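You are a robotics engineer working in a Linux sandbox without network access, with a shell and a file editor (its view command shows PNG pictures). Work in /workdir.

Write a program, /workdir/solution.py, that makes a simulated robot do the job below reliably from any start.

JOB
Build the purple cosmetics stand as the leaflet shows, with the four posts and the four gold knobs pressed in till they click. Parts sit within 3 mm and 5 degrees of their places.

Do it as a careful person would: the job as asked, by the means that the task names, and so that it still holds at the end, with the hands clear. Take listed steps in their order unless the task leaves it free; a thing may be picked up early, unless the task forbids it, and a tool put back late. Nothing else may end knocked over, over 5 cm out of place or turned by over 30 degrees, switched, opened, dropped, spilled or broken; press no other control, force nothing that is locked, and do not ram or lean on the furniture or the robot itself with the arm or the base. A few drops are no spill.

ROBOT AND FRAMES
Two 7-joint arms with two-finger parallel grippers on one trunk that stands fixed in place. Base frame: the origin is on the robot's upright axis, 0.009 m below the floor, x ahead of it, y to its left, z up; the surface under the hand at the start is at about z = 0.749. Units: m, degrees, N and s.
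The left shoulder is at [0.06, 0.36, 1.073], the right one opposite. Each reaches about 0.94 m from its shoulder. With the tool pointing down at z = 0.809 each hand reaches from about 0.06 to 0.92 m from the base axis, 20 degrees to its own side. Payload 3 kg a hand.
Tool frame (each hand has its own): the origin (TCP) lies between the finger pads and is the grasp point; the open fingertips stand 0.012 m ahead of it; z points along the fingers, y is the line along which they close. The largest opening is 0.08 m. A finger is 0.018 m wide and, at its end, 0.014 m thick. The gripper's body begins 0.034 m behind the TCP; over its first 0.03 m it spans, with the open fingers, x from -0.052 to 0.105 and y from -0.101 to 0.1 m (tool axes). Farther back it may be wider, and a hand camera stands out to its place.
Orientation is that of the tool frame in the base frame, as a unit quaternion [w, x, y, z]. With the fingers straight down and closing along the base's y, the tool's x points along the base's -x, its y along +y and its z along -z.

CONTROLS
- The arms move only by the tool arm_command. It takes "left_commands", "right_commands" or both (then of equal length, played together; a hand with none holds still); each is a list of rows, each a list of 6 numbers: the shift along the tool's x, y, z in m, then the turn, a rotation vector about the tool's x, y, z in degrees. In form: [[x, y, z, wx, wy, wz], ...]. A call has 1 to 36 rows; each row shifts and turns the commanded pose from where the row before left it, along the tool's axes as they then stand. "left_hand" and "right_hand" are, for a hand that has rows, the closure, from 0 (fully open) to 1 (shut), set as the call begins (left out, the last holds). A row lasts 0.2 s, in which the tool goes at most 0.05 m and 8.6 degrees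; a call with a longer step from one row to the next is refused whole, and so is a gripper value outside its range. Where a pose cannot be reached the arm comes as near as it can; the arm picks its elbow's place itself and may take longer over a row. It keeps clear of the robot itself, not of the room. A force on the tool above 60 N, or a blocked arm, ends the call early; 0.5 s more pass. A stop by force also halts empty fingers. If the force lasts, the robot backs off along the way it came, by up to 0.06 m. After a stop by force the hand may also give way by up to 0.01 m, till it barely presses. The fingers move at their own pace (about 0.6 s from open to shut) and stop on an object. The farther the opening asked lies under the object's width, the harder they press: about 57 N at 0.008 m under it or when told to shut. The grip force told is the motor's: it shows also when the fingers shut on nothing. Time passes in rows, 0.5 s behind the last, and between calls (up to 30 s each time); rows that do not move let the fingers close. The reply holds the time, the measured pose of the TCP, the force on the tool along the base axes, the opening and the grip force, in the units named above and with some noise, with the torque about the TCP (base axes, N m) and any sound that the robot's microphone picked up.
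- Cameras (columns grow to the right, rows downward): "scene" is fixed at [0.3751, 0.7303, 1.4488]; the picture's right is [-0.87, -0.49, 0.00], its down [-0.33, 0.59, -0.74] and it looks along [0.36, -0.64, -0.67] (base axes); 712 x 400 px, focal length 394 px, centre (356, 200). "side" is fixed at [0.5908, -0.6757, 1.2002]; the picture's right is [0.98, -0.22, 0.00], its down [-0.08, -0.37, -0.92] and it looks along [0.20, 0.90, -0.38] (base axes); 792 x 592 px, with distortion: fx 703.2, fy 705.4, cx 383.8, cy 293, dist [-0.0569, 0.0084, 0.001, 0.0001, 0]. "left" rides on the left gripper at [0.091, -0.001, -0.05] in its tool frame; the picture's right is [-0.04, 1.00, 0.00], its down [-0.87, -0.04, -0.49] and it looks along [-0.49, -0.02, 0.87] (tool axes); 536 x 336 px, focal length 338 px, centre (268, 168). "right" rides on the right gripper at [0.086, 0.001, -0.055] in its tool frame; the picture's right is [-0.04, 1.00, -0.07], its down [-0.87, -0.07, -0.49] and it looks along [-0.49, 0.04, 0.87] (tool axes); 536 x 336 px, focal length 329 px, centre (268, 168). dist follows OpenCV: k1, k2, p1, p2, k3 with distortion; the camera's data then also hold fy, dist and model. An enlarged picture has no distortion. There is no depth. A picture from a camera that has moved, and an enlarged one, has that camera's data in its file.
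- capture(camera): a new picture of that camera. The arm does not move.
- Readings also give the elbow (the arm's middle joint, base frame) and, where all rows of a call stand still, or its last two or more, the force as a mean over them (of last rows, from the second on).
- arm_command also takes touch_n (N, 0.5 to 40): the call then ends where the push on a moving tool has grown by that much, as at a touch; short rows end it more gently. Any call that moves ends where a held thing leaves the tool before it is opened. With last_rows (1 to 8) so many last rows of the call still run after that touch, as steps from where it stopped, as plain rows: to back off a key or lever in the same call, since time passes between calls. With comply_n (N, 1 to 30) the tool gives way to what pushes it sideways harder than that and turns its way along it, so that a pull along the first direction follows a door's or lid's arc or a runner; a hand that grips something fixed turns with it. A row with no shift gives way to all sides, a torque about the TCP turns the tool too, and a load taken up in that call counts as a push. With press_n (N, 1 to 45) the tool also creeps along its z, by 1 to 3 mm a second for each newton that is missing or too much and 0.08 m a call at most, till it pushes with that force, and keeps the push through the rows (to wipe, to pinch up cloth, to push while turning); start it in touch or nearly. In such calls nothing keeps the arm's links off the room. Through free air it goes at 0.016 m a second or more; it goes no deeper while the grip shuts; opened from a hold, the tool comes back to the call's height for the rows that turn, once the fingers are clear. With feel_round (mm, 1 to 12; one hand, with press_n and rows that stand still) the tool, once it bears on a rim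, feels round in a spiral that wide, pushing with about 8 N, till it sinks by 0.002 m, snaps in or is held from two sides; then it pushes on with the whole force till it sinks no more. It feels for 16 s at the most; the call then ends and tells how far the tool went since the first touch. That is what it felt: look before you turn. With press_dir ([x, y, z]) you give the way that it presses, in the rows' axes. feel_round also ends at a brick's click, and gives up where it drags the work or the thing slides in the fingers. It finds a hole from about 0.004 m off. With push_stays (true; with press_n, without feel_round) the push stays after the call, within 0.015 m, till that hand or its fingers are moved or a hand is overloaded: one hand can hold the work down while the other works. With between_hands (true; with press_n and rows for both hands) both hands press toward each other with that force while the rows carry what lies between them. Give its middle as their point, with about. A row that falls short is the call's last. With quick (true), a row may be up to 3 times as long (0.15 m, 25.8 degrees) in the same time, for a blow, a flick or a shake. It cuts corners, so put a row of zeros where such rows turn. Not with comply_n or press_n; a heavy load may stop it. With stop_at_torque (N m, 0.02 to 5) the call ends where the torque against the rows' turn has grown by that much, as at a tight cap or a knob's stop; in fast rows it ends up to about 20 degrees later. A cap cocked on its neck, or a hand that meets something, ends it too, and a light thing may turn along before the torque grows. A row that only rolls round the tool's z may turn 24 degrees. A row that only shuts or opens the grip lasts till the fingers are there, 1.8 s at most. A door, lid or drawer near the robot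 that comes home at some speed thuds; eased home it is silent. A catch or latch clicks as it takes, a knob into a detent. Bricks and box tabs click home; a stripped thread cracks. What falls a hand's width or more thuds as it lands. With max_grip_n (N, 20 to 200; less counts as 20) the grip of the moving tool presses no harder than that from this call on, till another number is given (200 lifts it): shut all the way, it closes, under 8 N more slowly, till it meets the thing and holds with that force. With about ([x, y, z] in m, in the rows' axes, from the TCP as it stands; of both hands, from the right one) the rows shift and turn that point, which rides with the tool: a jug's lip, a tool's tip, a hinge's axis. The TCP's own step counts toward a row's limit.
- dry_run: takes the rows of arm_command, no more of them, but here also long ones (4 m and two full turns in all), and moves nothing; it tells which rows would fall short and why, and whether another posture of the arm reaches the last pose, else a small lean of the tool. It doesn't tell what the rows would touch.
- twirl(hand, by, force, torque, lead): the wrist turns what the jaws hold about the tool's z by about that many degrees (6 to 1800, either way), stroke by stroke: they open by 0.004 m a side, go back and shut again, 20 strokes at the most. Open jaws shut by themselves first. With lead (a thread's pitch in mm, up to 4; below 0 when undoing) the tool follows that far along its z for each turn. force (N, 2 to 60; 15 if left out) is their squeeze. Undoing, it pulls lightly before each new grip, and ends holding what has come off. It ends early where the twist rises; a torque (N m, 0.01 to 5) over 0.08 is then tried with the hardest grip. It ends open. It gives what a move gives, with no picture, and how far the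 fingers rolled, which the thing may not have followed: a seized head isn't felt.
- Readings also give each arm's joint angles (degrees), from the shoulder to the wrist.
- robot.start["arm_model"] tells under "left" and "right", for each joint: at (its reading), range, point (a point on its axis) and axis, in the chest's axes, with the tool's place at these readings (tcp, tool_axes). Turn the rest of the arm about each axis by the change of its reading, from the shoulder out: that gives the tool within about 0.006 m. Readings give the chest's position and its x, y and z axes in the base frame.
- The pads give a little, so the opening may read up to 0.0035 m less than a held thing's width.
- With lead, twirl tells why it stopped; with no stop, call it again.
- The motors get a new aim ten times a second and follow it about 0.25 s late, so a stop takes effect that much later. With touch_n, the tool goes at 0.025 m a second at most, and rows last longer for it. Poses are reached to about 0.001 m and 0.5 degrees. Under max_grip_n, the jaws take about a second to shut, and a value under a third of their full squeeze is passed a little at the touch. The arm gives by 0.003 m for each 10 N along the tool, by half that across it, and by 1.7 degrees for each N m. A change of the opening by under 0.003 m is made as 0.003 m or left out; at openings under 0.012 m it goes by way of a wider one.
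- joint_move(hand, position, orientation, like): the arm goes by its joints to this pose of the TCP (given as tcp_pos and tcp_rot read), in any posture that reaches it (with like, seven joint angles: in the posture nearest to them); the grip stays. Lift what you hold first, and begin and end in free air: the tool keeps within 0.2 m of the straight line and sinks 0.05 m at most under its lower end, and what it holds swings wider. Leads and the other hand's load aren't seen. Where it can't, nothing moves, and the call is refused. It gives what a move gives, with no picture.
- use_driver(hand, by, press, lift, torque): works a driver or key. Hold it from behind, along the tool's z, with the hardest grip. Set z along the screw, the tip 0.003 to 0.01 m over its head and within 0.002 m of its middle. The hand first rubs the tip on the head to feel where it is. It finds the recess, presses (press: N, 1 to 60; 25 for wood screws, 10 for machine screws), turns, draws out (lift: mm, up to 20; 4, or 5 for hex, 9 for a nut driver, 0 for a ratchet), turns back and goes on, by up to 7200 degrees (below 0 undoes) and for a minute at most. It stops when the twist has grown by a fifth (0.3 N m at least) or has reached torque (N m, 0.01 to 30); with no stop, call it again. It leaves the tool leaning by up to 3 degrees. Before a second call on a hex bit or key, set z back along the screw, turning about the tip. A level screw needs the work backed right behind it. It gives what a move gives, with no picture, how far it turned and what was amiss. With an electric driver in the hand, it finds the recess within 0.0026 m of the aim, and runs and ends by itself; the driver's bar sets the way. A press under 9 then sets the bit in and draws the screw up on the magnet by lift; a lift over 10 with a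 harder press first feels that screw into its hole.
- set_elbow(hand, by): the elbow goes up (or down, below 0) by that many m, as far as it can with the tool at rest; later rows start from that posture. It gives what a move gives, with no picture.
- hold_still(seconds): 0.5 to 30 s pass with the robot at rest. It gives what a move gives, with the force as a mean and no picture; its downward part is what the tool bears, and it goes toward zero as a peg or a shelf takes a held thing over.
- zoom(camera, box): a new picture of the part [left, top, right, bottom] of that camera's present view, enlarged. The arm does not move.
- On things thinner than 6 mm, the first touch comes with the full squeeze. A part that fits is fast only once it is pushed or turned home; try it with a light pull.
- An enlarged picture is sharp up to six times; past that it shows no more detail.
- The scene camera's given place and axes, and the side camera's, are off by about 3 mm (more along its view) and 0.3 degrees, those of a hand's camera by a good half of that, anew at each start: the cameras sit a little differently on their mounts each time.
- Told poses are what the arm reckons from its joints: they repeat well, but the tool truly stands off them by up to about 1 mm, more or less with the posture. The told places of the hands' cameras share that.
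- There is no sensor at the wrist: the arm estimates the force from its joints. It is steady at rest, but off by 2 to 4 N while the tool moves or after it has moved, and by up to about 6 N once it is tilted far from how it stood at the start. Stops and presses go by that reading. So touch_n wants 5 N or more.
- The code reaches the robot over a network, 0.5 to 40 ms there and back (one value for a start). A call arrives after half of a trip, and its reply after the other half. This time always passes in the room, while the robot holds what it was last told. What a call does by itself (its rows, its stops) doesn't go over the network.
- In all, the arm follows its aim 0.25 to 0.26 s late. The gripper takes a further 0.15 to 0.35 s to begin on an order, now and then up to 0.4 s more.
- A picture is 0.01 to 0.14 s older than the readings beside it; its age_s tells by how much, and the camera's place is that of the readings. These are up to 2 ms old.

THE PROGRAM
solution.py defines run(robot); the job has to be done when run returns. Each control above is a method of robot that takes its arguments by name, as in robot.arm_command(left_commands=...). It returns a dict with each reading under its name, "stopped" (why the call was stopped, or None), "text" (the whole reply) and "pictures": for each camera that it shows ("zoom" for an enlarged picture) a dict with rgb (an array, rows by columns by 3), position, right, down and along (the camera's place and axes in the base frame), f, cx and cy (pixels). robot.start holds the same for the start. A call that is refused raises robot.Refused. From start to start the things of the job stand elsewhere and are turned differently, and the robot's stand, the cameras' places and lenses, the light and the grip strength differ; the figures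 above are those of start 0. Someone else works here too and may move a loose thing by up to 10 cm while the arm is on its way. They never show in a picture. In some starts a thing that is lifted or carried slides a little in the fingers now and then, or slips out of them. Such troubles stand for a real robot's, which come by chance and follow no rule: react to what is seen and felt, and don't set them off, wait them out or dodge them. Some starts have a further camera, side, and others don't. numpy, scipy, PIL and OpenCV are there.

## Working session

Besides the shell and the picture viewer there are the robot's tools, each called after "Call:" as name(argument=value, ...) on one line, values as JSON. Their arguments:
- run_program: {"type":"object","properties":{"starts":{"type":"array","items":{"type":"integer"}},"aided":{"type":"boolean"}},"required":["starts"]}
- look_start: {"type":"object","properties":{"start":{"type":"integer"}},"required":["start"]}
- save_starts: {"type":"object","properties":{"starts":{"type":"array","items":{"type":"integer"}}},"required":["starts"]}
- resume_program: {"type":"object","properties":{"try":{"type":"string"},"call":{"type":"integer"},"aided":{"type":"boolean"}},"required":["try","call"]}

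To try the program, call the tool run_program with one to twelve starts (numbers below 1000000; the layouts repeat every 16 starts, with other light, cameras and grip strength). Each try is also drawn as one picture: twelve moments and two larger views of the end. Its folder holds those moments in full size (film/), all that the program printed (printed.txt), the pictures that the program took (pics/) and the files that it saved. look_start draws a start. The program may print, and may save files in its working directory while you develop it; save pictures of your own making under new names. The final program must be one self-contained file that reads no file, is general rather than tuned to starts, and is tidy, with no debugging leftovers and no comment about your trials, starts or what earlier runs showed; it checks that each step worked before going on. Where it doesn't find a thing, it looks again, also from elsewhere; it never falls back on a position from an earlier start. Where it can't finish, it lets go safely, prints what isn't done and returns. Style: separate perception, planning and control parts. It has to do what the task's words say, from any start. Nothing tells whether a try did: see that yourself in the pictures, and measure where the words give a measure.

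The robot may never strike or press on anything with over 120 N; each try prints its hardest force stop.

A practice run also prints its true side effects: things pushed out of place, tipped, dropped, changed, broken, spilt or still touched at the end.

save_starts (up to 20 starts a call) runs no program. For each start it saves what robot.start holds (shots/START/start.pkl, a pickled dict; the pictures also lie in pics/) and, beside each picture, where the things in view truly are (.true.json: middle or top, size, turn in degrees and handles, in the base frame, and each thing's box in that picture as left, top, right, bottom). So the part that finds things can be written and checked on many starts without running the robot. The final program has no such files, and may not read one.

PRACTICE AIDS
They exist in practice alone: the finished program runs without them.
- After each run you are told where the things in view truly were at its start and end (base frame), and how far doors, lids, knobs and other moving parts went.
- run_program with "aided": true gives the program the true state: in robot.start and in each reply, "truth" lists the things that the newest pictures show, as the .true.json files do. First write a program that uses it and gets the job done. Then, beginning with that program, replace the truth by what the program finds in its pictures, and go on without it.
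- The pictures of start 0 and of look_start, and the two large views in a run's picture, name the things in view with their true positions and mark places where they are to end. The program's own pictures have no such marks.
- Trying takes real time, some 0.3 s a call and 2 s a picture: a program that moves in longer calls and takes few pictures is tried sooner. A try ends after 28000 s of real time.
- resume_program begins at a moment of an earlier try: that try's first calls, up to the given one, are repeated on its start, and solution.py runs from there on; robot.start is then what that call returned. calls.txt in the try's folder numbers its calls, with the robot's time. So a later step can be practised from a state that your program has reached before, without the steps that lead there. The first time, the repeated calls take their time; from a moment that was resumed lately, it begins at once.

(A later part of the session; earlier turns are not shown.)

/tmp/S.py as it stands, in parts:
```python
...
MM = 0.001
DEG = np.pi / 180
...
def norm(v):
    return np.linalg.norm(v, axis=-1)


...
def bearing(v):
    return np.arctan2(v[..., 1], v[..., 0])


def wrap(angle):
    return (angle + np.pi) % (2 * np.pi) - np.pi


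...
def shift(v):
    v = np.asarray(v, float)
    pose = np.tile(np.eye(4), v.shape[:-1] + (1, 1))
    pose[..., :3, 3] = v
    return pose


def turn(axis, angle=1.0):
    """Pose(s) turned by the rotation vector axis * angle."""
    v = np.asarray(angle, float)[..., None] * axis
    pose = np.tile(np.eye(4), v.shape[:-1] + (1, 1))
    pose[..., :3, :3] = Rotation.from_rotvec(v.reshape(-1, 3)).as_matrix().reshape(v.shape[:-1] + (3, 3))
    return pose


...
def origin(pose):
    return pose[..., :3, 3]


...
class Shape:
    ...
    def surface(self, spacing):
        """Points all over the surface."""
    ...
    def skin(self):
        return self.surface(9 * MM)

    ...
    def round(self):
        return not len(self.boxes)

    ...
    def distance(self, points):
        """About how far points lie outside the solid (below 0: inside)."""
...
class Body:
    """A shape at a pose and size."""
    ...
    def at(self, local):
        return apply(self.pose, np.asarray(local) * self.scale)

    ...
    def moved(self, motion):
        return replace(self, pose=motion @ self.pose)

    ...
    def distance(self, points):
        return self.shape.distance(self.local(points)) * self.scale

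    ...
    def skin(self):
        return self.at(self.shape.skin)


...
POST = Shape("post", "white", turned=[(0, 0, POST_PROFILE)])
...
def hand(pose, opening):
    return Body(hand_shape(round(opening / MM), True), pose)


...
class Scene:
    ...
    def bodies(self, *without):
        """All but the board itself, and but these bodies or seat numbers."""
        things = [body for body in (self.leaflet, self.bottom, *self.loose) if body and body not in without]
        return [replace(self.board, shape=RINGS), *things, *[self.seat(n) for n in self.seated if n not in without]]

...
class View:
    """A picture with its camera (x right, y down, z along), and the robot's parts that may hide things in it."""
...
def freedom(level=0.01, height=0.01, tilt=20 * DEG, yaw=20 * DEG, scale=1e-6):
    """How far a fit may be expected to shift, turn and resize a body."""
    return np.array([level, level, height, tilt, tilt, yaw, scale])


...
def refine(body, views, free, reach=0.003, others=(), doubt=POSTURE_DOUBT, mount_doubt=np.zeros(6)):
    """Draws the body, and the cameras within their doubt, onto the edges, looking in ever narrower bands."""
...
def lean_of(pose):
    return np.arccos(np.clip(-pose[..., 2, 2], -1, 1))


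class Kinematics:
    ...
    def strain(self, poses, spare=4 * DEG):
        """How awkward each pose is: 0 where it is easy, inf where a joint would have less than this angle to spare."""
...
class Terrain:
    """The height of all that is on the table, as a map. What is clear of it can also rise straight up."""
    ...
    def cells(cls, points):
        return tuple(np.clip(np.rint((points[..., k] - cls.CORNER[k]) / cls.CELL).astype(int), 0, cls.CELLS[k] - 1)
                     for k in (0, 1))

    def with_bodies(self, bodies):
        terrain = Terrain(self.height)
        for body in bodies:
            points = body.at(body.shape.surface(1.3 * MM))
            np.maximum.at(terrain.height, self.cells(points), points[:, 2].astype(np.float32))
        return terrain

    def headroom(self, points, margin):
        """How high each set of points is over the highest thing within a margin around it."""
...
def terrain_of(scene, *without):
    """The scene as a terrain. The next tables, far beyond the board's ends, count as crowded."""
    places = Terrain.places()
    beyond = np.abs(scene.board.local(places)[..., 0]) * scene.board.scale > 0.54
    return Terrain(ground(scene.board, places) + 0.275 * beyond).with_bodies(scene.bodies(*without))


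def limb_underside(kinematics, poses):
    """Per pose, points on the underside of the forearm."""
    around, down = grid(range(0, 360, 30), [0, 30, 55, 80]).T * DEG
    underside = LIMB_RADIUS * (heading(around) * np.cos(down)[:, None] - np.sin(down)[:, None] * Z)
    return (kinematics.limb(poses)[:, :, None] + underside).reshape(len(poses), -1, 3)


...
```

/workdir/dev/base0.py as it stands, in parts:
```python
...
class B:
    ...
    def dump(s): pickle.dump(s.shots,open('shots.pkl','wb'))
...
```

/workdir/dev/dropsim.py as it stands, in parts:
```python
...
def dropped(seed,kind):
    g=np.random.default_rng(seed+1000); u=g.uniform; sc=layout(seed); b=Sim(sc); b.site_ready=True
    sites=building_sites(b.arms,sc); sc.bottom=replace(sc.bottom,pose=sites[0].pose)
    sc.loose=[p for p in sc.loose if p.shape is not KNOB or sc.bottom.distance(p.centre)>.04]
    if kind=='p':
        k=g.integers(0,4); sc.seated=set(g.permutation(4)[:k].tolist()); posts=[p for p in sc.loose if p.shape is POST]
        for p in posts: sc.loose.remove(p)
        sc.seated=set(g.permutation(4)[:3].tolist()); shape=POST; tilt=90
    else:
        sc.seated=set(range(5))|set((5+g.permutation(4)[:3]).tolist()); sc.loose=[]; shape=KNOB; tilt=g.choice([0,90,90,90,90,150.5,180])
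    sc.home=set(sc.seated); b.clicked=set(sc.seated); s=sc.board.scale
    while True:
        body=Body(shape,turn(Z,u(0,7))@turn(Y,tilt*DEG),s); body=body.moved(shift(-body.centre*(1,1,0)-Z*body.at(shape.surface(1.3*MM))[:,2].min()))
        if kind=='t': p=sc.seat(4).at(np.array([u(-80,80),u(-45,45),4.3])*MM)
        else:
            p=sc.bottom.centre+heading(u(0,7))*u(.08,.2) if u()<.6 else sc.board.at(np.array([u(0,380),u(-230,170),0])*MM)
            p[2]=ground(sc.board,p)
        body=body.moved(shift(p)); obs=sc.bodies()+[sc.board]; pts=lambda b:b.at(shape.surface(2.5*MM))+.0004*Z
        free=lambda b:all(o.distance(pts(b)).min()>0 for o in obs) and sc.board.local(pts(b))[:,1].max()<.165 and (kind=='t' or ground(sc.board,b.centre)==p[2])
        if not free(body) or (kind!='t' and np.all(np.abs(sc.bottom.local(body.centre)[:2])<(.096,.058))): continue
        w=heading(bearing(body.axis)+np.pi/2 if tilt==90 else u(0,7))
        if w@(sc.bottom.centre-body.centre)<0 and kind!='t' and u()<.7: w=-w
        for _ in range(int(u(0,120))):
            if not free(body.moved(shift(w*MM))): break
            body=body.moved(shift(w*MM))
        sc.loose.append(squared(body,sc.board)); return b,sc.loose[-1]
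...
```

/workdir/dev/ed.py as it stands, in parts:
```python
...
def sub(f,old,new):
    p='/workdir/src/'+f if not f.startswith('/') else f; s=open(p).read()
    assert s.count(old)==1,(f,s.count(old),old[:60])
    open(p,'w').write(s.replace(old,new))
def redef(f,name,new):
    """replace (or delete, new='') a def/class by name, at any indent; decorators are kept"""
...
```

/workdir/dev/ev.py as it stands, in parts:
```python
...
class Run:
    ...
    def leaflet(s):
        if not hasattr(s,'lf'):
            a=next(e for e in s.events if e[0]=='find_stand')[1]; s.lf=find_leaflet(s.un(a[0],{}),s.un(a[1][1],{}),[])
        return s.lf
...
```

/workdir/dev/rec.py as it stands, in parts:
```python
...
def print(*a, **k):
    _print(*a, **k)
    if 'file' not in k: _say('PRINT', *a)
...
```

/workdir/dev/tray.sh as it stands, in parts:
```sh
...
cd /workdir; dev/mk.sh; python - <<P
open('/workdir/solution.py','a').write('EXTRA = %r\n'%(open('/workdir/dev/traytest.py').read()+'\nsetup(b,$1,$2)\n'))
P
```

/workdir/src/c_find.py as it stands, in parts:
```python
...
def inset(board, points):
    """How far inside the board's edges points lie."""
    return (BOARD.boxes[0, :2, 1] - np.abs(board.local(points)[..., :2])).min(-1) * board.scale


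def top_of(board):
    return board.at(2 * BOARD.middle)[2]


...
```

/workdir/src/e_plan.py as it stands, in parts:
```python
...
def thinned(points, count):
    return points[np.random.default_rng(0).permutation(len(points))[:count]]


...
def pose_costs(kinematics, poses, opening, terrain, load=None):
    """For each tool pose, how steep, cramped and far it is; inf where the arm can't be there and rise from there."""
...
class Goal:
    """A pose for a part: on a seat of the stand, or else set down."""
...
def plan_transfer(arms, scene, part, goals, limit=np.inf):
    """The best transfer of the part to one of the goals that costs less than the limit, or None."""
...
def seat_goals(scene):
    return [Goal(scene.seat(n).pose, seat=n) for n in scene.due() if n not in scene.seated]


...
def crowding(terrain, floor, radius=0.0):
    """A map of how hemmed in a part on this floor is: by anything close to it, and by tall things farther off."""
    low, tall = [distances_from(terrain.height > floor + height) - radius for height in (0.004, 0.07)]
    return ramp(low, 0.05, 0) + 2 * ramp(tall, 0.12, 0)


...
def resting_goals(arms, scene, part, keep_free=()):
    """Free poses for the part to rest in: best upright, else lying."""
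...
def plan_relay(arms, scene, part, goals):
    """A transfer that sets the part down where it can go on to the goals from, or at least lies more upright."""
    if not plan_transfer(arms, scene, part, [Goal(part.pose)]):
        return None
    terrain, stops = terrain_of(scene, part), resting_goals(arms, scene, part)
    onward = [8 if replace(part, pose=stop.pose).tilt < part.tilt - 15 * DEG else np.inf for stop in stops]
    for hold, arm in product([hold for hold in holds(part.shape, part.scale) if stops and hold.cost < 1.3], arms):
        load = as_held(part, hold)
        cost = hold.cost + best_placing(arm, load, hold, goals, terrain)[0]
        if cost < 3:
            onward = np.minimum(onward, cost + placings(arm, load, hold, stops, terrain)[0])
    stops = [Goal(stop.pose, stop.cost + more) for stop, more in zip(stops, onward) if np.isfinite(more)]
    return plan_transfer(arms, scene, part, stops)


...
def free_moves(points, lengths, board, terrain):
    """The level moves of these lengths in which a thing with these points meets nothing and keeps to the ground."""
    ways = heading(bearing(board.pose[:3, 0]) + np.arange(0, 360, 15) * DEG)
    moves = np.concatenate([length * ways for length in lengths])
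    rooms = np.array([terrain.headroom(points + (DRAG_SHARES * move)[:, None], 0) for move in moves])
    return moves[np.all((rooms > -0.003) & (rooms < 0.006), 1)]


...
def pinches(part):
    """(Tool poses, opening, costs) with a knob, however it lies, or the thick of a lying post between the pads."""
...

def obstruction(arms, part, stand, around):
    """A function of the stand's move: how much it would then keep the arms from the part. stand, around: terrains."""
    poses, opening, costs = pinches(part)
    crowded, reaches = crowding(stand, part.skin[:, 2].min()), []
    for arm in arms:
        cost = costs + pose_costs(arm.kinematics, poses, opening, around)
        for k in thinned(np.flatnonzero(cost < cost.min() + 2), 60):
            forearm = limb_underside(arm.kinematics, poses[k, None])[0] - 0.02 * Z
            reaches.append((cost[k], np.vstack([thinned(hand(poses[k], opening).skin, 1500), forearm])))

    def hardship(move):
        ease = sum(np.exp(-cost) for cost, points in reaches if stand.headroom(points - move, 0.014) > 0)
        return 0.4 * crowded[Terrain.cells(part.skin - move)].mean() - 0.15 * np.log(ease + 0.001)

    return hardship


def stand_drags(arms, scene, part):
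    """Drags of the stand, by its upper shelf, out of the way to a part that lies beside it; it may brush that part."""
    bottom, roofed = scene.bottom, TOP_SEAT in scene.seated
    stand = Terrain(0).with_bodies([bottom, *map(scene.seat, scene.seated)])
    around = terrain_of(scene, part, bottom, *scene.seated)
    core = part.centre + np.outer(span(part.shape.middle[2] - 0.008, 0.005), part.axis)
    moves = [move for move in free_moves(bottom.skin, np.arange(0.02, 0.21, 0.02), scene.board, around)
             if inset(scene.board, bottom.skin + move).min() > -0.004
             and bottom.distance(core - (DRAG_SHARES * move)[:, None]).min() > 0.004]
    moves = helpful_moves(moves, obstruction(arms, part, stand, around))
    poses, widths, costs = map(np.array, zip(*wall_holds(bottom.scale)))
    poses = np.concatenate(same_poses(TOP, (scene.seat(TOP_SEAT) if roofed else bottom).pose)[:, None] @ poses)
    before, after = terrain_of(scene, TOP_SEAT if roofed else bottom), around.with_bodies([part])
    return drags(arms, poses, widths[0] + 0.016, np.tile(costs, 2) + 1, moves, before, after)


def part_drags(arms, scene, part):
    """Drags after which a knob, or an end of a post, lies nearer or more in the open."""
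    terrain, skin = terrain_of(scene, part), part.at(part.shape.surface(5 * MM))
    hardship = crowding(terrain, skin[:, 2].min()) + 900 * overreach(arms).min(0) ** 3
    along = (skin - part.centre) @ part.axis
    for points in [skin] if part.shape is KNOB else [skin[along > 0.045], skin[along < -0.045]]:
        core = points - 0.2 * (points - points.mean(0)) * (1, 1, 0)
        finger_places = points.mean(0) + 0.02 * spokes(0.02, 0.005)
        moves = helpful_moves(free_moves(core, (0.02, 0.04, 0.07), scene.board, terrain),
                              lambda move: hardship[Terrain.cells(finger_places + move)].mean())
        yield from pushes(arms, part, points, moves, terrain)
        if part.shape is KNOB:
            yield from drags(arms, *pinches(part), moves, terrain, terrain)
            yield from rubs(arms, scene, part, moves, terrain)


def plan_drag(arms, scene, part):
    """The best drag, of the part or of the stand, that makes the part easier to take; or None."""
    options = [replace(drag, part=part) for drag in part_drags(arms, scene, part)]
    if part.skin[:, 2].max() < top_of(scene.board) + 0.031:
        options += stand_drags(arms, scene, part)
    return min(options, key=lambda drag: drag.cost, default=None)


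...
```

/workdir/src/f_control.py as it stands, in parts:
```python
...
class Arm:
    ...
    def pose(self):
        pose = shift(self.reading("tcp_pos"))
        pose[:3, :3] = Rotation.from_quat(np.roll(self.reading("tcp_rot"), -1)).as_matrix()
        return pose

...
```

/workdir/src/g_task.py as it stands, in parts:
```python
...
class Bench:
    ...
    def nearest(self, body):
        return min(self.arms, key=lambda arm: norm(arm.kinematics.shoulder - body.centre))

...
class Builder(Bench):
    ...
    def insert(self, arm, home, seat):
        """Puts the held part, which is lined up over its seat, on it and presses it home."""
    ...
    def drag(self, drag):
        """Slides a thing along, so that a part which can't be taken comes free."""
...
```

```bash
cd /workdir && grep -n "def view_from" -A10 src/f_control.py; cat > dev/c204.py <<'E'
from plansim import *
import json
r=Run('058_start11204')
def case():
    arms,sc,part,goals=r[54]
    def view(n):
        d='/workdir/runs/057_start11204/pics/%s'%n; j=json.load(open(d+'.json')); pose=shift(j['position']); pose[:3,:3]=np.array([j['right'],j['down'],j['along']]).T
        return View('right',np.ascontiguousarray(cv2.imread(d+'.png')[...,::-1]),pose,j['f'],np.array([j['cx'],j['cy']])-.5,[],View.cast)
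    views=[view('220_zoom'),view('223_zoom')]
    sc.loose.remove(part)
    best=None
    for yaw in (20,40,60):
        g=Body(POST,turn(Z,yaw*DEG)@turn(Y,80*DEG),sc.board.scale); g=g.moved(shift(np.array([.916,-.155,.769])-g.centre))
        f=refine(g,views,freedom(),0.02,sc.bodies()); f=refine(f.body,views,freedom(),0.004,sc.bodies())
        if best is None or f.quality>best.quality: best=f
    sc.loose.append(best.body); return arms,sc,best
if __name__=='__main__':
    arms,sc,f=case(); p=f.body
    print(f.quality,p.centre,p.tilt/DEG,bearing(p.axis)/DEG,p.at(np.array([[0,0,0],[0,0,.146]])),sc.board.scale,sc.seated,top_of(sc.board))
    print('leaflet gap',sc.leaflet.distance(p.skin).min(),sc.leaflet.skin.min(0))
    pickle.dump(p.pose,open('/tmp/p204.pkl','wb'))
    t=time.time(); print(plan_transfer(arms,sc,p,[Goal(p.pose)]),time.time()-t)
    print(plan_drag(arms,sc,p))
    terrain=terrain_of(sc,p); arm=arms[1]
    poses,op,c=pinches(p); k=arm.kinematics
    print(len(poses),np.isfinite(k.strain(poses)).sum(),np.isfinite(pose_costs(k,poses,op,terrain)).sum())
E
cd dev && python c204.py
```

```text
75:    def view_from(self, picture):
76-        return View(self.side, picture["rgb"], camera_pose(picture) @ self.mount_error, picture["f"],
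77-                    np.array([picture["cx"], picture["cy"]]) - 0.5, cast=self.cast)
78-
79-    def sight(self, pose):
80-        """What the camera would cover with the tool at this pose."""
81-        return replace(self.lens, pose=pose @ self.mount, screens=[fingers(pose, self.opening)])
82-
83-    def picture(self, focus=None):
84-        """A new view: all that the camera covers, or enlarged to the focus points."""
85-        sight = self.sight(self.pose)
0.8294077113990265 [ 0.9159 -0.1542  0.7718] 90.25243790278711 47.71289171395784 [[ 0.8689 -0.2059  0.7721]
 [ 0.9616 -0.104   0.7715]] 0.9435645473822741 {0, 2, 3} 0.7614241048113335
leaflet gap 0.0195131493382707 [ 0.9354 -0.1661  0.7511]
Transfer(cost=np.float64(3.0010912598078874), arm=<S.Arm object at 0x7fe7bffed1d0>, part=Body(shape=<S.Shape object at 0x7fe7aeded400>, pose=array([[ 0.0051, -0.7398,  0.6728,  0.8689],
       [-0.0106,  0.6728,  0.7398, -0.2059],
       [-0.9999, -0.011 , -0.0044,  0.7721],
       [ 0.    ,  0.    ,  0.    ,  1.    ]]), scale=np.float64(0.9435645472710074)), hold=Hold(pose=array([[ 0.5   ,  0.    ,  0.866 , -0.0085],
       [ 0.    ,  1.    ,  0.    ,  0.    ],
       [-0.866 ,  0.    ,  0.5   ,  0.0226],
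       [ 0.    ,  0.    ,  0.    ,  1.    ]]), width=np.float64(0.016984161850878133), opening=np.float64(0.03298416185087813), cost=2.142), grasp=array([[-0.5801, -0.7398,  0.3409,  0.8841],
       [-0.646 ,  0.6728,  0.3607, -0.1891],
       [-0.4961, -0.011 , -0.8682,  0.7805],
       [ 0.    ,  0.    ,  0.    ,  1.    ]]), goal=Goal(pose=array([[ 0.0051, -0.7398,  0.6728,  0.8689],
       [-0.0106,  0.6728,  0.7398, -0.2059],
       [-0.9999, -0.011 , -0.0044,  0.7721],
       [ 0.    ,  0.    ,  0.    ,  1.    ]]), cost=0.0, seat=None)) 2.0183217525482178
None
612 69 9
```

```bash
cd /workdir && grep -n "def squared" -A14 src/*.py; cd dev; cat > /tmp/t.py <<'E'
import sys; sys.path.insert(0,'/workdir/dev')
from c204 import *
arms,sc,f=case(); p=f.body
goals=seat_goals(sc)
def d(t): return None if not t else (round(t.cost,2),t.arm.side,origin(t.hold.pose),lean_of(t.grasp)/DEG,origin(t.goal.pose))
print(d(plan_transfer(arms,sc,p,goals)))
print(d(plan_relay(arms,sc,p,goals)))
g=np.random.default_rng(0)
for i in range(8):
    q=p.moved(shift(g.normal(0,1,3)*(.002,.002,.0007))); lf=sc.leaflet.moved(shift(g.normal(0,1,3)*(.004,.006,0)))
    s2=replace(sc,loose=sc.loose[:-1]+[q],leaflet=lf)
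    print(i,d(plan_transfer(arms,s2,q,[Goal(q.pose)])),d(plan_relay(arms,s2,q,goals)),plan_drag(arms,s2,q) is not None)
E
python /tmp/t.py
```

```text
src/c_find.py:230:def squared(part, board):
src/c_find.py-231-    """A round part with its y axis level; if it nearly stands on the board or the table, then exactly so."""
src/c_find.py-232-    foot = origin(part.pose)
src/c_find.py-233-    floor = ground(board, foot + square(0.005, 0.005))
src/c_find.py-234-    gap = min(foot[2] - floor, key=abs)
src/c_find.py-235-    if part.tilt < (8 if part.shape is KNOB else 2) * DEG and abs(gap) < 0.0025:
src/c_find.py-236-        return replace(part, pose=shift(foot - gap * Z))
src/c_find.py-237-    return replace(part, pose=shift(foot) @ turn(Z, bearing(part.axis)) @ turn(Y, part.tilt))
src/c_find.py-238-
src/c_find.py-239-
src/c_find.py-240-def rests(part, board, others):
src/c_find.py-241-    """Whether a part bears on something, and neither floats nor sinks in."""
src/c_find.py-242-    points = part.at(part.shape.surface(2.5 * MM))
src/c_find.py-243-    gap = min(np.min(points[:, 2] - ground(board, points)), *[body.distance(points).min() for body in others])
src/c_find.py-244-    return abs(gap) < 0.003
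None
(np.float64(10.17), 'right', array([-0.0085,  0.    ,  0.0226]), np.float64(16.793394255728234), array([ 0.6851, -0.3485,  0.7567]))
0 (np.float64(2.88), 'right', array([-0.006 ,  0.    ,  0.0226]), np.float64(29.753576620191108), array([ 0.8691, -0.2062,  0.7725])) (np.float64(10.18), 'right', array([-0.0085,  0.    ,  0.0226]), np.float64(16.793394255728234), array([ 0.6851, -0.3485,  0.7567])) False
1 (np.float64(3.14), 'right', array([-0.0085,  0.    ,  0.0226]), np.float64(29.753576620191108), array([ 0.8715, -0.204 ,  0.7716])) None False
2 (np.float64(2.84), 'right', array([-0.0085,  0.    ,  0.0226]), np.float64(29.753576620191108), array([ 0.8642, -0.2063,  0.7712])) (np.float64(10.61), 'right', array([-0.0085,  0.    ,  0.0226]), np.float64(14.76063323558138), array([ 0.6851, -0.3485,  0.7567])) False
3 (np.float64(3.06), 'right', array([-0.0085,  0.    ,  0.0226]), np.float64(29.753576620191108), array([ 0.8697, -0.2038,  0.772 ])) None False
4 (np.float64(3.09), 'right', array([-0.0085,  0.    ,  0.0226]), np.float64(29.753576620191108), array([ 0.8707, -0.2057,  0.7716])) None False
5 (np.float64(2.92), 'right', array([-0.0085,  0.    ,  0.0226]), np.float64(29.753576620191108), array([ 0.8669, -0.2063,  0.772 ])) None False
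6 (np.float64(2.82), 'right', array([-0.006 ,  0.    ,  0.0226]), np.float64(29.753576620191108), array([ 0.8676, -0.2062,  0.7726])) (np.float64(10.1), 'right', array([-0.0085,  0.    ,  0.0226]), np.float64(16.793394255728234), array([ 0.6851, -0.3485,  0.7567])) False
7 (np.float64(3.01), 'right', array([-0.006 ,  0.    ,  0.0226]), np.float64(29.753576620191108), array([ 0.8716, -0.2043,  0.7723])) (np.float64(10.35), 'right', array([-0.0085,  0.    ,  0.0226]), np.float64(16.793394255728234), array([ 0.6851, -0.3485,  0.7567])) False
```

```bash
cd /workdir/dev && cat ed.py; cat lib.py | head -20; cat ps.sh; python - <<'E'
from ed import *
sub('e_plan.py','''    """A transfer that sets the part down where it can go on to the goals from, or at least lies more upright."""
    if not plan_transfer(arms, scene, part, [Goal(part.pose)]):
        return None
    terrain, stops = terrain_of(scene, part), resting_goals(arms, scene, part)
    onward = [8 if replace(part, pose=stop.pose).tilt < part.tilt - 15 * DEG else np.inf for stop in stops]
''','''    """A transfer to a rest from which the part can go on to the goals; else more upright; else to another place."""
    def detour(rested):
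        elsewhere = norm(rested.centre - part.centre) > 0.05
        return 8 if rested.tilt < part.tilt - 15 * DEG else 40 if elsewhere else np.inf

    if not plan_transfer(arms, scene, part, [Goal(part.pose)]):
        return None
    terrain, stops = terrain_of(scene, part), resting_goals(arms, scene, part)
    onward = [detour(replace(part, pose=stop.pose)) for stop in stops]
''')
E
python /tmp/t.py
```

```text
import re
def sub(f,old,new):
    p='/workdir/src/'+f if not f.startswith('/') else f; s=open(p).read()
    assert s.count(old)==1,(f,s.count(old),old[:60])
    open(p,'w').write(s.replace(old,new))
def redef(f,name,new):
    """replace (or delete, new='') a def/class by name, at any indent; decorators are kept"""
    p='/workdir/src/'+f; L=open(p).read().split('\n')
    idx=[i for i,l in enumerate(L) if re.match(r'\s*(def|class) %s\b'%name,l)]; assert len(idx)==1,(f,name,idx)
    i=idx[0]; ind=len(L[i])-len(L[i].lstrip()); j=i+1
    while j<len(L) and (not L[j].strip() or len(L[j])-len(L[j].lstrip())>ind): j+=1
    k=j
    while not L[k-1].strip(): k-=1
    if new.strip(): L[i:k]=new.strip('\n').split('\n')
    elif j<len(L): L[i:j]=[]
    else:
        L[i:]=[]
        while not L[-1].strip(): L.pop()
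        L.append('')
    open(p,'w').write('\n'.join(L))
import glob,sys,types,pickle,os
import numpy as np, cv2
np.set_printoptions(precision=4,suppress=True,linewidth=200)
S=types.ModuleType('S'); sys.modules['S']=S
_src=''.join(open(f).read() for f in sorted(glob.glob('/workdir/src/[a-y]_*.py')))
open('/tmp/S.py','w').write(_src)
exec(compile(_src,'/tmp/S.py','exec'),S.__dict__)
globals().update({k:v for k,v in S.__dict__.items() if not k.startswith('__')})
from mont import mont
def mkview(p,src='x'):
    T=np.eye(4); T[:3,:3]=Rotation.from_matrix(np.array([p['right'],p['down'],p['along']]).T).as_matrix(); T[:3,3]=p['position']
    return View(src,p['rgb'],T,p['f'],np.array([p['cx'],p['cy']])-.5)
def tcp(st,h):
    q=st[h+'_tcp_rot']; T=shift(st[h+'_tcp_pos']); T[:3,:3]=Rotation.from_quat([*q[1:],q[0]]).as_matrix(); return T
def dots(im,uv,col,k=1,r=12):
    for u in uv:
        if abs(u).max()<1e4: cv2.circle(im,(int(((u[0]+.5)*k-.5)*16),int(((u[1]+.5)*k-.5)*16)),r,col,-1,cv2.LINE_AA,4)
def overlay(v,bodies,k=1,others=()):
    im=cv2.resize(v.rgb[...,::-1],None,fx=k,fy=k,interpolation=cv2.INTER_CUBIC)
    for b in bodies:
#!/bin/bash
cd /workdir; m=$(( ($1+$2)/2 )); (OMP_NUM_THREADS=1 python dev/plansim.py $1 $m $3 > /tmp/a.txt 2>&1 & OMP_NUM_THREADS=1 python dev/plansim.py $m $2 $3 > /tmp/b.txt 2>&1; wait); cat /tmp/a.txt /tmp/b.txt | sed 's/np.float64//g' | grep -E "${G:-FAIL|<|nudge|rror}" | cut -c1-260; cat /tmp/a.txt /tmp/b.txt | grep -c ' ok '
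None
(np.float64(10.17), 'right', array([-0.0085,  0.    ,  0.0226]), np.float64(16.793394255728234), array([ 0.6851, -0.3485,  0.7567]))
0 (np.float64(2.88), 'right', array([-0.006 ,  0.    ,  0.0226]), np.float64(29.753576620191108), array([ 0.8691, -0.2062,  0.7725])) (np.float64(10.18), 'right', array([-0.0085,  0.    ,  0.0226]), np.float64(16.793394255728234), array([ 0.6851, -0.3485,  0.7567])) False
1 (np.float64(3.14), 'right', array([-0.0085,  0.    ,  0.0226]), np.float64(29.753576620191108), array([ 0.8715, -0.204 ,  0.7716])) (np.float64(45.45), 'right', array([-0.0085,  0.    ,  0.0226]), np.float64(29.753576620191108), array([ 0.696 , -0.2078,  0.7699])) False
2 (np.float64(2.84), 'right', array([-0.0085,  0.    ,  0.0226]), np.float64(29.753576620191108), array([ 0.8642, -0.2063,  0.7712])) (np.float64(10.61), 'right', array([-0.0085,  0.    ,  0.0226]), np.float64(14.76063323558138), array([ 0.6851, -0.3485,  0.7567])) False
3 (np.float64(3.06), 'right', array([-0.0085,  0.    ,  0.0226]), np.float64(29.753576620191108), array([ 0.8697, -0.2038,  0.772 ])) (np.float64(45.4), 'right', array([-0.0085,  0.    ,  0.0226]), np.float64(29.753576620191108), array([ 0.696 , -0.2078,  0.7699])) False
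4 (np.float64(3.09), 'right', array([-0.0085,  0.    ,  0.0226]), np.float64(29.753576620191108), array([ 0.8707, -0.2057,  0.7716])) (np.float64(45.42), 'right', array([-0.0085,  0.    ,  0.0226]), np.float64(29.753576620191108), array([ 0.696 , -0.2078,  0.7699])) False
5 (np.float64(2.92), 'right', array([-0.0085,  0.    ,  0.0226]), np.float64(29.753576620191108), array([ 0.8669, -0.2063,  0.772 ])) (np.float64(45.33), 'right', array([-0.0085,  0.    ,  0.0226]), np.float64(29.753576620191108), array([ 0.696 , -0.2078,  0.7699])) False
6 (np.float64(2.82), 'right', array([-0.006 ,  0.    ,  0.0226]), np.float64(29.753576620191108), array([ 0.8676, -0.2062,  0.7726])) (np.float64(10.1), 'right', array([-0.0085,  0.    ,  0.0226]), np.float64(16.793394255728234), array([ 0.6851, -0.3485,  0.7567])) False
7 (np.float64(3.01), 'right', array([-0.006 ,  0.    ,  0.0226]), np.float64(29.753576620191108), array([ 0.8716, -0.2043,  0.7723])) (np.float64(10.35), 'right', array([-0.0085,  0.    ,  0.0226]), np.float64(16.793394255728234), array([ 0.6851, -0.3485,  0.7567])) False
```

```bash
cd /workdir/dev && sed -e "s/p=sc.bottom.centre+heading(u(0,7))\*u(.08,.2) if u()<.6 else sc.board.at(np.array(\[u(0,380),u(-230,170),0\])\*MM)/p=sc.board.at(np.array([u(-100,380),u(90,210),0])*MM)/" -e "s/ and sc.board.local(pts(b))\[:,1\].max()<.165//" -e "s/range(int(u(0,120)))/range(int(u(0,10)))/" dropsim.py > farsim.py && (OMP_NUM_THREADS=1 timeout 560 python farsim.py 0 20 p > /tmp/a.txt 2>&1 & OMP_NUM_THREADS=1 timeout 560 python farsim.py 20 40 p > /tmp/b.txt 2>&1; wait); cat /tmp/a.txt /tmp/b.txt | cut -c1-230
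```

```text
0 p ok 35s t90 gap24 board[-4, 127] r0.80 Rp*:6.2/l0 Rp:1.4/l60
1 p ok 64s t90 gap268 board[371, 180] r0.86 nudgeP/l38/73mm Rp*:7.7/l15 Lp:1.8/l45
2 p ok 59s t90 gap76 board[58, 131] r0.84 Rp*:10.1/l0 Rp:1.9/l60
3 p ok 63s t90 gap118 board[243, 135] r0.78 Rp*:7.0/l22 Rp:1.5/l60
4 p FAIL 5s t90 gap68 board[3, 92] r0.87 <no hand can take a post as it lies>
5 p ok 76s t90 gap247 board[365, 111] r0.79 Rp*:7.0/l30 Rp:1.9/l30
6 p ok 2s t90 gap95 board[230, 145] r0.80 Rp:3.3/l30
7 p ok 59s t90 gap239 board[328, 142] r0.87 nudgeP/l23/73mm Rp*:6.9/l0 Rp:1.7/l30
8 p ok 58s t90 gap49 board[94, 91] r0.83 Lp*:9.3/l0 Rp:2.1/l30
9 p ok 11s t90 gap0 board[-82, 110] r0.86 nudgeS/l0/60mm nudgeP/l30/73mm Rp:2.9/l30
10 p FAIL 7s t90 gap1 board[-67, 104] r0.86 nudgeS/l0/100mm <no hand can take a post as it lies>
11 p ok 63s t90 gap44 board[84, 133] r0.83 nudgeS/l0/40mm Rp*:8.8/l15 Lp:2.1/l47
20 p ok 3s t90 gap209 board[243, 143] r0.77 Rp:2.1/l33
21 p ok 50s t90 gap255 board[356, 170] r0.87 nudgeP/l45/73mm Rp*:9.6/l8 Rp:1.7/l30
22 p ok 2s t90 gap175 board[321, 193] r0.80 Rp:5.4/l30
23 p ok 60s t90 gap54 board[34, 97] r0.81 Rp*:9.4/l15 Rp:1.7/l45
24 p ok 42s t90 gap236 board[295, 184] r0.84 Rp*:10.1/l15 Rp:2.9/l30
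25 p ok 60s t90 gap243 board[369, 139] r0.73 Rp*:7.9/l15 Rp:1.4/l45
26 p ok 65s t90 gap33 board[104, 109] r0.75 Rp*:8.1/l8 Rp:1.6/l45
27 p ok 64s t90 gap294 board[375, 133] r0.78 Rp*:7.1/l15 Rp:1.6/l30
28 p FAIL 4s t90 gap62 board[24, 107] r0.87 <no hand can take a post as it lies>
29 p FAIL 4s t90 gap86 board[-93, 117] r0.87 <no hand can take a post as it lies>
30 p ok 61s t90 gap153 board[233, 125] r0.76 Rp*:6.9/l8 Rp:1.4/l60
31 p FAIL 3s t90 gap116 board[-74, 125] r0.86 <no hand can take a post as it lies>
32 p ok 48s t90 gap184 board[354, 189] r0.85 nudgeP/l22/73mm Rp*:8.5/l15 Rp:2.0/l45
33 p ok 55s t90 gap101 board[187, 125] r0.84 Rp*:10.8/l30 Rp:2.0/l30
```

```bash
cd /workdir/dev && cat > /tmp/t.py <<'E'
import sys; sys.path.insert(0,'/workdir/dev')
from farsim import *
for seed in (4,10,28,29,31):
    b,p=dropped(seed,'p'); sc=b.scene; arm=b.nearest(p)
    rad=bearing(p.centre-arm.kinematics.shoulder)
    ends=p.at(np.array([[0,0,0],[0,0,.146]]))
    print(seed,p.centre,'axis-radial %.0f'%(wrap(bearing(p.axis)-rad)/DEG),'ends r',[norm((ends-a.kinematics.shoulder)[:,:2]).round(3) for a in b.arms],'stand',sc.bottom.centre,'leaflet gap %.3f'%sc.leaflet.distance(p.skin).min())
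    s2=replace(sc,bottom=sc.bottom.moved(shift([0,3,0])))
    print('   no stand: grip',plan_transfer(b.arms,s2,p,[Goal(p.pose)]) is not None,'pushes',[(round(d.cost,1),d.arm.side,round(lean_of(d.start)/DEG)) for d in part_drags(b.arms,s2,p)][:4])
    poses,op,c=pinches(p); print('   pinches',[np.isfinite(pose_costs(a.kinematics,poses,op,terrain_of(s2,p))).sum() for a in b.arms])
E
python /tmp/t.py; cd /workdir; python dev/slips.py 2>&1 | tail -5; cat dev/slips.py
```

```text
4 [ 0.8731 -0.0569  0.7572] axis-radial -123 ends r [array([0.898, 0.935]), array([0.912, 0.83 ])] stand [ 0.7026 -0.0722  0.7645] leaflet gap 0.066
   no stand: grip True pushes [(np.float64(2.0), 'right', 15), (np.float64(-0.1), 'right', 38), (np.float64(-0.9), 'right', 38), (np.float64(-1.0), 'right', 30)]
   pinches [np.int64(0), np.int64(0)]
10 [ 0.8828 -0.1052  0.7585] axis-radial -93 ends r [array([0.893, 0.999]), array([0.868, 0.861])] stand [ 0.7499 -0.1291  0.7658] leaflet gap 0.082
   no stand: grip False pushes [(np.float64(-1.7), 'right', 38), (np.float64(-2.0), 'right', 38), (np.float64(-4.8), 'right', 38), (np.float64(-4.9), 'right', 38)]
   pinches [np.int64(0), np.int64(0)]
28 [0.8709 0.0569 0.7562] axis-radial -143 ends r [array([0.928, 0.808]), array([0.986, 0.84 ])] stand [0.675  0.0417 0.7633] leaflet gap 0.050
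   no stand: grip True pushes [(np.float64(0.4), 'left', 22), (np.float64(0.8), 'right', 22), (np.float64(0.1), 'left', 30), (np.float64(0.2), 'right', 23)]
   pinches [np.int64(4), np.int64(0)]
29 [0.8608 0.0234 0.7585] axis-radial -90 ends r [array([0.872, 0.871]), array([0.942, 0.838])] stand [ 0.6865 -0.0434  0.7651] leaflet gap 0.050
   no stand: grip False pushes [(np.float64(0.7), 'right', 23), (np.float64(0.7), 'left', 38), (np.float64(-0.6), 'right', 38), (np.float64(-1.2), 'right', 38)]
   pinches [np.int64(0), np.int64(0)]
31 [ 0.8941 -0.1535  0.7642] axis-radial -89 ends r [array([0.926, 1.034]), array([0.862, 0.864])] stand [ 0.6676 -0.1668  0.7714] leaflet gap 0.053
   no stand: grip False pushes [(np.float64(-2.8), 'right', 38), (np.float64(-3.1), 'right', 38), (np.float64(-6.4), 'right', 38), (np.float64(-6.3), 'right', 38)]
   pinches [np.int64(0), np.int64(0)]
Traceback (most recent call last):
  File "/workdir/dev/slips.py", line 5, in <module>
    if not os.path.exists(p) or int(d.split('/')[-1][:3])<int(sys.argv[1]): continue
                                                              ~~~~~~~~^^^
IndexError: list index out of range
import glob,re,os,sys
n=0
for d in sorted(glob.glob('/workdir/runs/0*')):
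    p=d+'/log.txt'
    if not os.path.exists(p) or int(d.split('/')[-1][:3])<int(sys.argv[1]): continue
    L=open(p).read().split('\n')
    if any('TEST DROP' in l for l in L): continue
    if not any('building_sites' in l for l in L): continue
    n+=1
    last=None
    for i,l in enumerate(L):
        if ' fetch Transfer' in l: last=l; 
        if "w 0.0" in l and 'arm_command' in l and 'stopped' not in l: grip=l
        if 'held thing left' in l and 'arm_command' in l:
            m=re.search(r'Transfer\(c[\d.]+ (\w+) ([\w ]+)@\[([^\]]*)\].*goal \[([^\]]*)\] seat (\w+)',last)
            pos=re.search(r'\[([^\]]*)\]',l).group(1)
            f=lambda s:[round(float(x)) for x in s.split(',')]
            print(d[14:],m.group(2),f(m.group(3)),'>',f(m.group(4)),m.group(5),'at',[round(float(x)*1000) for x in pos.split(',')],'dt %.1f'%(float(l.split()[1])-float(grip.split()[1])))
print(n)
```

```bash
cd /workdir; python dev/slips.py 30 | cut -c1-140; cd dev; python - <<'E'
from ed import *
redef('e_plan.py','obstruction','''
def obstruction(arms, scene, part, stand, around):
    """A function of the stand's move: how much it would then keep the arms from the part. stand, around: terrains."""
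    def reach(cost, arm, pose, opening):
        forearm = limb_underside(arm.kinematics, pose[None])[0] - 0.02 * Z
        return np.exp(-cost), np.vstack([thinned(hand(pose, opening).skin, 1500), forearm])

    def hardship(move):
        ease = sum(ease for ease, points in reaches if stand.headroom(points - move, 0.014) > 0)
        return 0.4 * crowded[Terrain.cells(part.skin - move)].mean() - 0.15 * np.log(ease + 0.001)

    poses, width, costs = pinches(part)
    crowded, reaches = crowding(stand, part.skin[:, 2].min()), []
    for arm in arms:
        cost = costs + pose_costs(arm.kinematics, poses, width, around)
        reaches += [reach(cost[k], arm, poses[k], width) for k in thinned(np.flatnonzero(cost < cost.min() + 2), 60)]
    if sum(ease for ease, _ in reaches) < 1:
        reaches += [reach(2, drag.arm, drag.start, drag.opening) for drag in part_drags(arms, scene, part, around)]
    return hardship
''')
sub('e_plan.py','obstruction(arms, part, stand, around))','obstruction(arms, scene, part, stand, around))')
sub('e_plan.py','''def part_drags(arms, scene, part):''','''def part_drags(arms, scene, part, terrain):''')
sub('e_plan.py','''    terrain, skin = terrain_of(scene, part), part.at(part.shape.surface(5 * MM))
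''','''    skin = part.at(part.shape.surface(5 * MM))
''')
sub('e_plan.py','in part_drags(arms, scene, part)]','in part_drags(arms, scene, part, terrain_of(scene, part))]')
# order: part_drags before obstruction
s=open('/workdir/src/e_plan.py').read()
i=s.index('def part_drags'); j=s.index('def plan_drag'); blk=s[i:j]; s=s[:i]+s[j:]
k=s.index('def obstruction'); s=s[:k]+blk+s[k:]
open('/workdir/src/e_plan.py','w').write(s)
E
cat > /tmp/f.sh <<'E'
cd /workdir/dev; for s in "$@"; do OMP_NUM_THREADS=1 python farsim.py $s $((s+1)) p; done
E
(bash /tmp/f.sh 4 10 > /tmp/a.txt 2>&1 & bash /tmp/f.sh 28 29 31 > /tmp/b.txt 2>&1; wait); cat /tmp/a.txt /tmp/b.txt
```

```text
030_start128 post [842, -50, 833] > [708, 182, 777] 3 at [843, -50, 948] dt 1.7
030_start128 post [842, -51, 833] > [708, 183, 777] 3 at [844, -52, 944] dt 1.7
030_start128 knob [898, -189, 760] > [700, 184, 910] 8 at [736, 114, 958] dt 11.8
034_start193 post [861, -192, 841] > [830, 51, 782] 2 at [861, -192, 958] dt 1.8
034_start289 top shelf [737, 258, 780] > [728, 4, 889] 4 at [736, 258, 831] dt 1.5
035_start1602 post [732, -276, 820] > [683, 13, 765] 3 at [731, -276, 936] dt 1.9
035_start1602 top shelf [758, 195, 765] > [762, -48, 865] 4 at [757, 195, 814] dt 1.5
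035_start1607 post [726, -458, 830] > [600, -262, 772] 0 at [727, -457, 941] dt 1.6
036_start1601 knob [699, -200, 778] > [817, -64, 924] 6 at [708, -183, 860] dt 3.8
036_start1601 knob [916, -324, 763] > [679, -120, 777] None at [882, -300, 801] dt 3.8
036_start1610 post [788, -187, 820] > [569, -45, 764] 0 at [659, -103, 948] dt 4.6
036_start1610 knob [908, -262, 747] > [771, 20, 897] 7 at [901, -261, 866] dt 10.3
036_start1615 knob [608, -436, 752] > [692, -174, 905] 7 at [688, -185, 962] dt 13.2
037_start3207 post [724, -457, 828] > [814, -258, 770] 2 at [725, -458, 944] dt 1.7
037_start3207 top shelf [790, -33, 770] > [705, -258, 876] 4 at [766, -97, 910] dt 4.0
037_start3208 bottom shelf [766, 58, 767] > [696, 28, 751] None at [767, 56, 819] dt 1.6
037_start3209 bottom shelf [622, -103, 776] > [672, -83, 759] None at [672, -84, 805] dt 14.2
037_start3209 knob [587, -250, 772] > [778, -30, 919] 7 at [764, -46, 976] dt 12.1
037_start3210 knob [907, -262, 747] > [768, 9, 897] 7 at [850, -161, 950] dt 8.9
044_start4806 post [831, -249, 824] > [726, 87, 765] 3 at [789, -180, 947] dt 12.6
044_start4807 post [667, -453, 829] > [653, -167, 771] 3 at [661, -353, 956] dt 10.7
044_start4811 post [762, -278, 818] > [645, 32, 762] 2 at [710, -210, 940] dt 4.3
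044_start4811 post [859, -196, 818] > [644, 34, 762] 2 at [859, -140, 936] dt 4.8
044_start4811 post [796, -201, 756] > [646, 34, 762] 2 at [782, -249, 829] dt 1.8
044_start4811 top shelf [754, 210, 762] > [707, -50, 865] 4 at [753, 208, 864] dt 9.7
044_start4813 post [835, -305, 832] > [799, -194, 772] 1 at [836, -304, 949] dt 1.6
044_start4813 knob [624, -383, 754] > [799, -195, 914] 6 at [763, -232, 962] dt 11.2
045_start6407 post [666, -453, 829] > [653, -165, 771] 3 at [667, -452, 936] dt 1.5
045_start6409 top shelf [661, 209, 776] > [672, -82, 886] 4 at [662, 210, 827] dt 1.4
051_start8002 top shelf [757, 196, 765] > [760, -49, 865] 4 at [757, 195, 817] dt 1.6
051_start8013 knob [623, -382, 752] > [797, -194, 912] 6 at [744, -252, 903] dt 10.5
051_start8015 post [771, -308, 826] > [584, -147, 770] 1 at [772, -308, 942] dt 1.7
056_start9610 post [703, -125, 820] > [591, 53, 764] 3 at [702, -125, 934] dt 1.7
056_start9612 post [706, -409, 839] > [653, -49, 779] 0 at [706, -410, 959] dt 2.0
056_start9612 post [800, -400, 839] > [600, -233, 779] 1 at [800, -400, 956] dt 1.8
056_start9612 knob [822, -361, 775] > [710, -265, 921] 7 at [775, -321, 921] dt 4.8
056_start9614 top shelf [654, 168, 775] > [717, -92, 880] 4 at [658, 148, 901] dt 3.7
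056_start9619 knob [846, -244, 753] > [693, 205, 913] 8 at [819, -165, 821] dt 10.0
058_start11204 post [822, -156, 831] > [761, -15, 777] 0 at [823, -157, 947] dt 1.9
058_start11204 knob [540, 180, 760] > [624, 283, 772] None at [604, 255, 815] dt 6.6
058_start11204 knob [646, 192, 772] > [622, 283, 772] None at [635, 216, 879] dt 5.0
86
4 p FAIL 7s t90 gap68 board[3, 92] r0.87 <no hand can take a post as it lies>
10 p FAIL 11s t90 gap1 board[-67, 104] r0.86 nudgeS/l0/100mm <no hand can take a post as it lies>
28 p FAIL 8s t90 gap62 board[24, 107] r0.87 <no hand can take a post as it lies>
29 p FAIL 14s t90 gap86 board[-93, 117] r0.87 nudgeS/l0/40mm <no hand can take a post as it lies>
31 p FAIL 5s t90 gap116 board[-74, 125] r0.86 <no hand can take a post as it lies>
```

```bash
cd /workdir/dev && cat > /tmp/t.py <<'E'
import sys; sys.path.insert(0,'/workdir/dev')
from farsim import *
ims=[]
for seed in (4,10,28,29,31):
    b,p=dropped(seed,'p'); sc=b.scene; arms=b.arms; bottom=sc.bottom
    stand = Terrain(0).with_bodies([bottom, *map(sc.seat, sc.seated)])
    around = terrain_of(sc, p, bottom, *sc.seated)
    moves=[m for m in free_moves(bottom.skin, np.arange(0.02, 0.21, 0.02), sc.board, around) if inset(sc.board, bottom.skin + m).min() > -0.004]
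    h=obstruction(arms,sc,p,stand,around); g=np.array([h(0*Z)-h(m) for m in moves]); L=norm(np.array(moves)) if moves else 0
    dr=list(part_drags(arms,sc,p,around))
    print(seed,len(moves),len(dr),'h0 %.2f'%h(0*Z),(g.max(),moves[g.argmax()],(g-2*L).max()) if moves else '',sorted(set(round(lean_of(d.start)/DEG) for d in dr)))
    t=terrain_of(sc).height[200:480,280:720]; ims.append(cv2.applyColorMap(np.clip((t-.73)/.2*255,0,255).astype(np.uint8),cv2.COLORMAP_TURBO)[::-1,::-1])
cv2.imwrite('/tmp/m.png',np.vstack([np.hstack(ims[:3]),np.hstack(ims[3:]+[ims[0]*0])]))
E
python /tmp/t.py
```

```text
4 47 15 h0 1.04 (np.float64(0.0), array([-0.0007, -0.02  ,  0.    ]), np.float64(-0.04)) [15, 23, 30, 38]
10 76 6 h0 1.67 (np.float64(0.5183337766050411), array([-0.04  , -0.0917,  0.    ]), np.float64(0.3183337766050411)) [38]
28 50 21 h0 1.04 (np.float64(0.004828696705349911), array([0.0049, 0.0194, 0.    ]), np.float64(-0.03517130329465009)) [15, 22, 23, 30, 37, 45]
29 63 18 h0 1.05 (np.float64(0.9172112281338305), array([-0.0041, -0.0398,  0.    ]), np.float64(0.8372112281338305)) [23, 30, 38]
31 73 7 h0 1.04 (np.float64(0.00015151515151523576), array([-0.0034, -0.0197,  0.    ]), np.float64(-0.039848484848484765)) [38, 45]
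```

View /tmp/m.png

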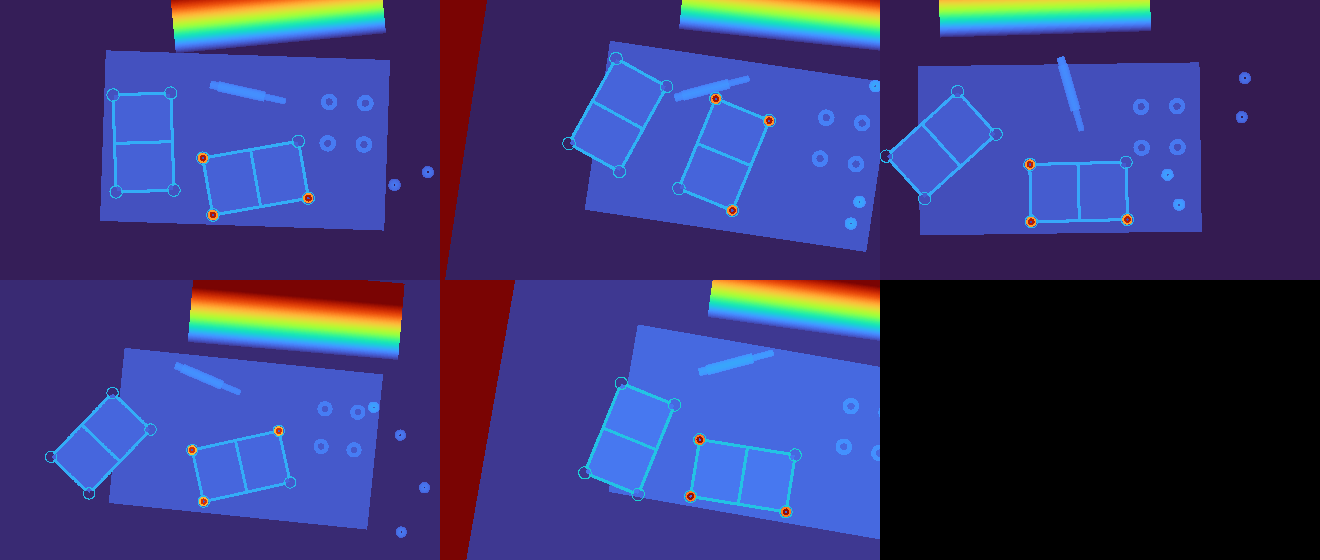

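```bash
cd /workdir && cp bak/src_ctx10/e_plan.py src/e_plan.py && cd dev && python - <<'E'
from ed import *
sub('e_plan.py','''    """A transfer that sets the part down where it can go on to the goals from, or at least lies more upright."""
    if not plan_transfer(arms, scene, part, [Goal(part.pose)]):
        return None
    terrain, stops = terrain_of(scene, part), resting_goals(arms, scene, part)
    onward = [8 if replace(part, pose=stop.pose).tilt < part.tilt - 15 * DEG else np.inf for stop in stops]
''','''    """A transfer to a rest from which the part can go on to the goals; else more upright; else to another place."""
    def detour(rested):
        elsewhere = norm(rested.centre - part.centre) > 0.05
        return 8 if rested.tilt < part.tilt - 15 * DEG else 40 if elsewhere else np.inf

    if not plan_transfer(arms, scene, part, [Goal(part.pose)]):
        return None
    terrain, stops = terrain_of(scene, part), resting_goals(arms, scene, part)
    onward = [detour(replace(part, pose=stop.pose)) for stop in stops]
''')
E
(OMP_NUM_THREADS=1 timeout 570 python dropsim.py 0 14 kt > /tmp/a.txt 2>&1 & OMP_NUM_THREADS=1 timeout 570 python dropsim.py 14 28 kt > /tmp/b.txt 2>&1; wait); cat /tmp/a.txt /tmp/b.txt | cut -c1-200
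```

```text
0 k ok 17s t90 gap7 board[3, -134] r0.56 nudgeS/l0/120mm Lk:2.1/l45
0 t ok 43s t90 gap102 board[7, -45] r0.64 in[-26.  -3.] Rk*:6.2/l8 Rk:1.7/l30
1 k ok 58s t90 gap68 board[-141, 28] r0.68 Lk*:6.1/l23 Lk:1.6/l30
1 t ok 62s t90 gap94 board[-22, 76] r0.76 in[-68. -42.] nudgeR/l8/40mm nudgeR/l8/20mm Lk*:7.7/l0 Rk:1.7/l30
2 k ok 16s t90 gap73 board[-92, -177] r0.64 nudgeK/l8/70mm Lk:1.9/l30
2 t ok 77s t90 gap96 board[66, -42] r0.68 in[-52. -39.] nudgeK/l0/40mm Rk*:6.8/l0 Rk:1.6/l30
3 k ok 19s t90 gap17 board[-95, 67] r0.84 nudgeS/l0/100mm nudgeS/l0/60mm Rk:3.2/l45
3 t ok 47s t90 gap95 board[-22, -58] r0.70 in[14. 12.] nudgeK/l0/20mm Rk*:7.5/l0 Rk:1.7/l30
4 k ok 40s t90 gap156 board[290, -167] r0.54 Rk*:6.2/l23 Rk:1.7/l30
4 t ok 38s t90 gap103 board[11, -106] r0.68 in[19. 31.] nudgeR/l8/40mm Lk*:8.9/l8 Rk:2.0/l45
5 k ok 81s t90 gap267 board[352, -247] r0.43 Lk*:6.1/l15 Rk:1.7/l30
5 t ok 58s t90 gap102 board[-27, -102] r0.64 in[19. 17.] nudgeK/l0/20mm Rk*:7.7/l15 Rk:1.8/l30
14 k ok 67s t180 gap5 board[-104, -42] r0.75 nudgeS/l8/80mm Rk*:7.3/l30 Lk:1.7/l30
14 t ok 100s t180 gap101 board[68, -30] r0.69 in[ 52. -42.] nudgeR/l8/40mm Rk*:10.0/l30 Lk:3.4/l30
15 k ok 60s t90 gap0 board[-43, 64] r0.77 nudgeS/l8/60mm Lk*:7.0/l15 Rk:1.9/l45
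15 t ok 48s t90 gap101 board[-1, -20] r0.72 in[-14.  19.] Lk*:8.3/l0 Rk:1.8/l30
16 k ok 67s t90 gap49 board[112, 108] r0.77 nudgeS/l0/80mm Rk*:6.1/l0 Lk:2.0/l45
16 t ok 6s t90 gap97 board[-34, 80] r0.79 in[74. 19.] nudgeR/l23/20mm Lk:4.7/l30
17 k ok 61s t151 gap56 board[-114, -164] r0.64 Lk*:6.9/l53 Lk:1.9/l30
17 t ok 54s t151 gap103 board[-1, -95] r0.62 in[ 16. -40.] nudgeR/l0/40mm Rk*:10.7/l16 Lk:2.3/l30
18 k ok 50s t90 gap88 board[167, 50] r0.76 Rk*:7.4/l0 Rk:1.8/l30
18 t ok 9s t90 gap98 board[3, -49] r0.71 in[ 14. -17.] nudgeK/l8/40mm Rk:4.0/l30
19 k ok 16s t90 gap0 board[143, -52] r0.69 nudgeS/l0/140mm Rk:2.7/l30
```

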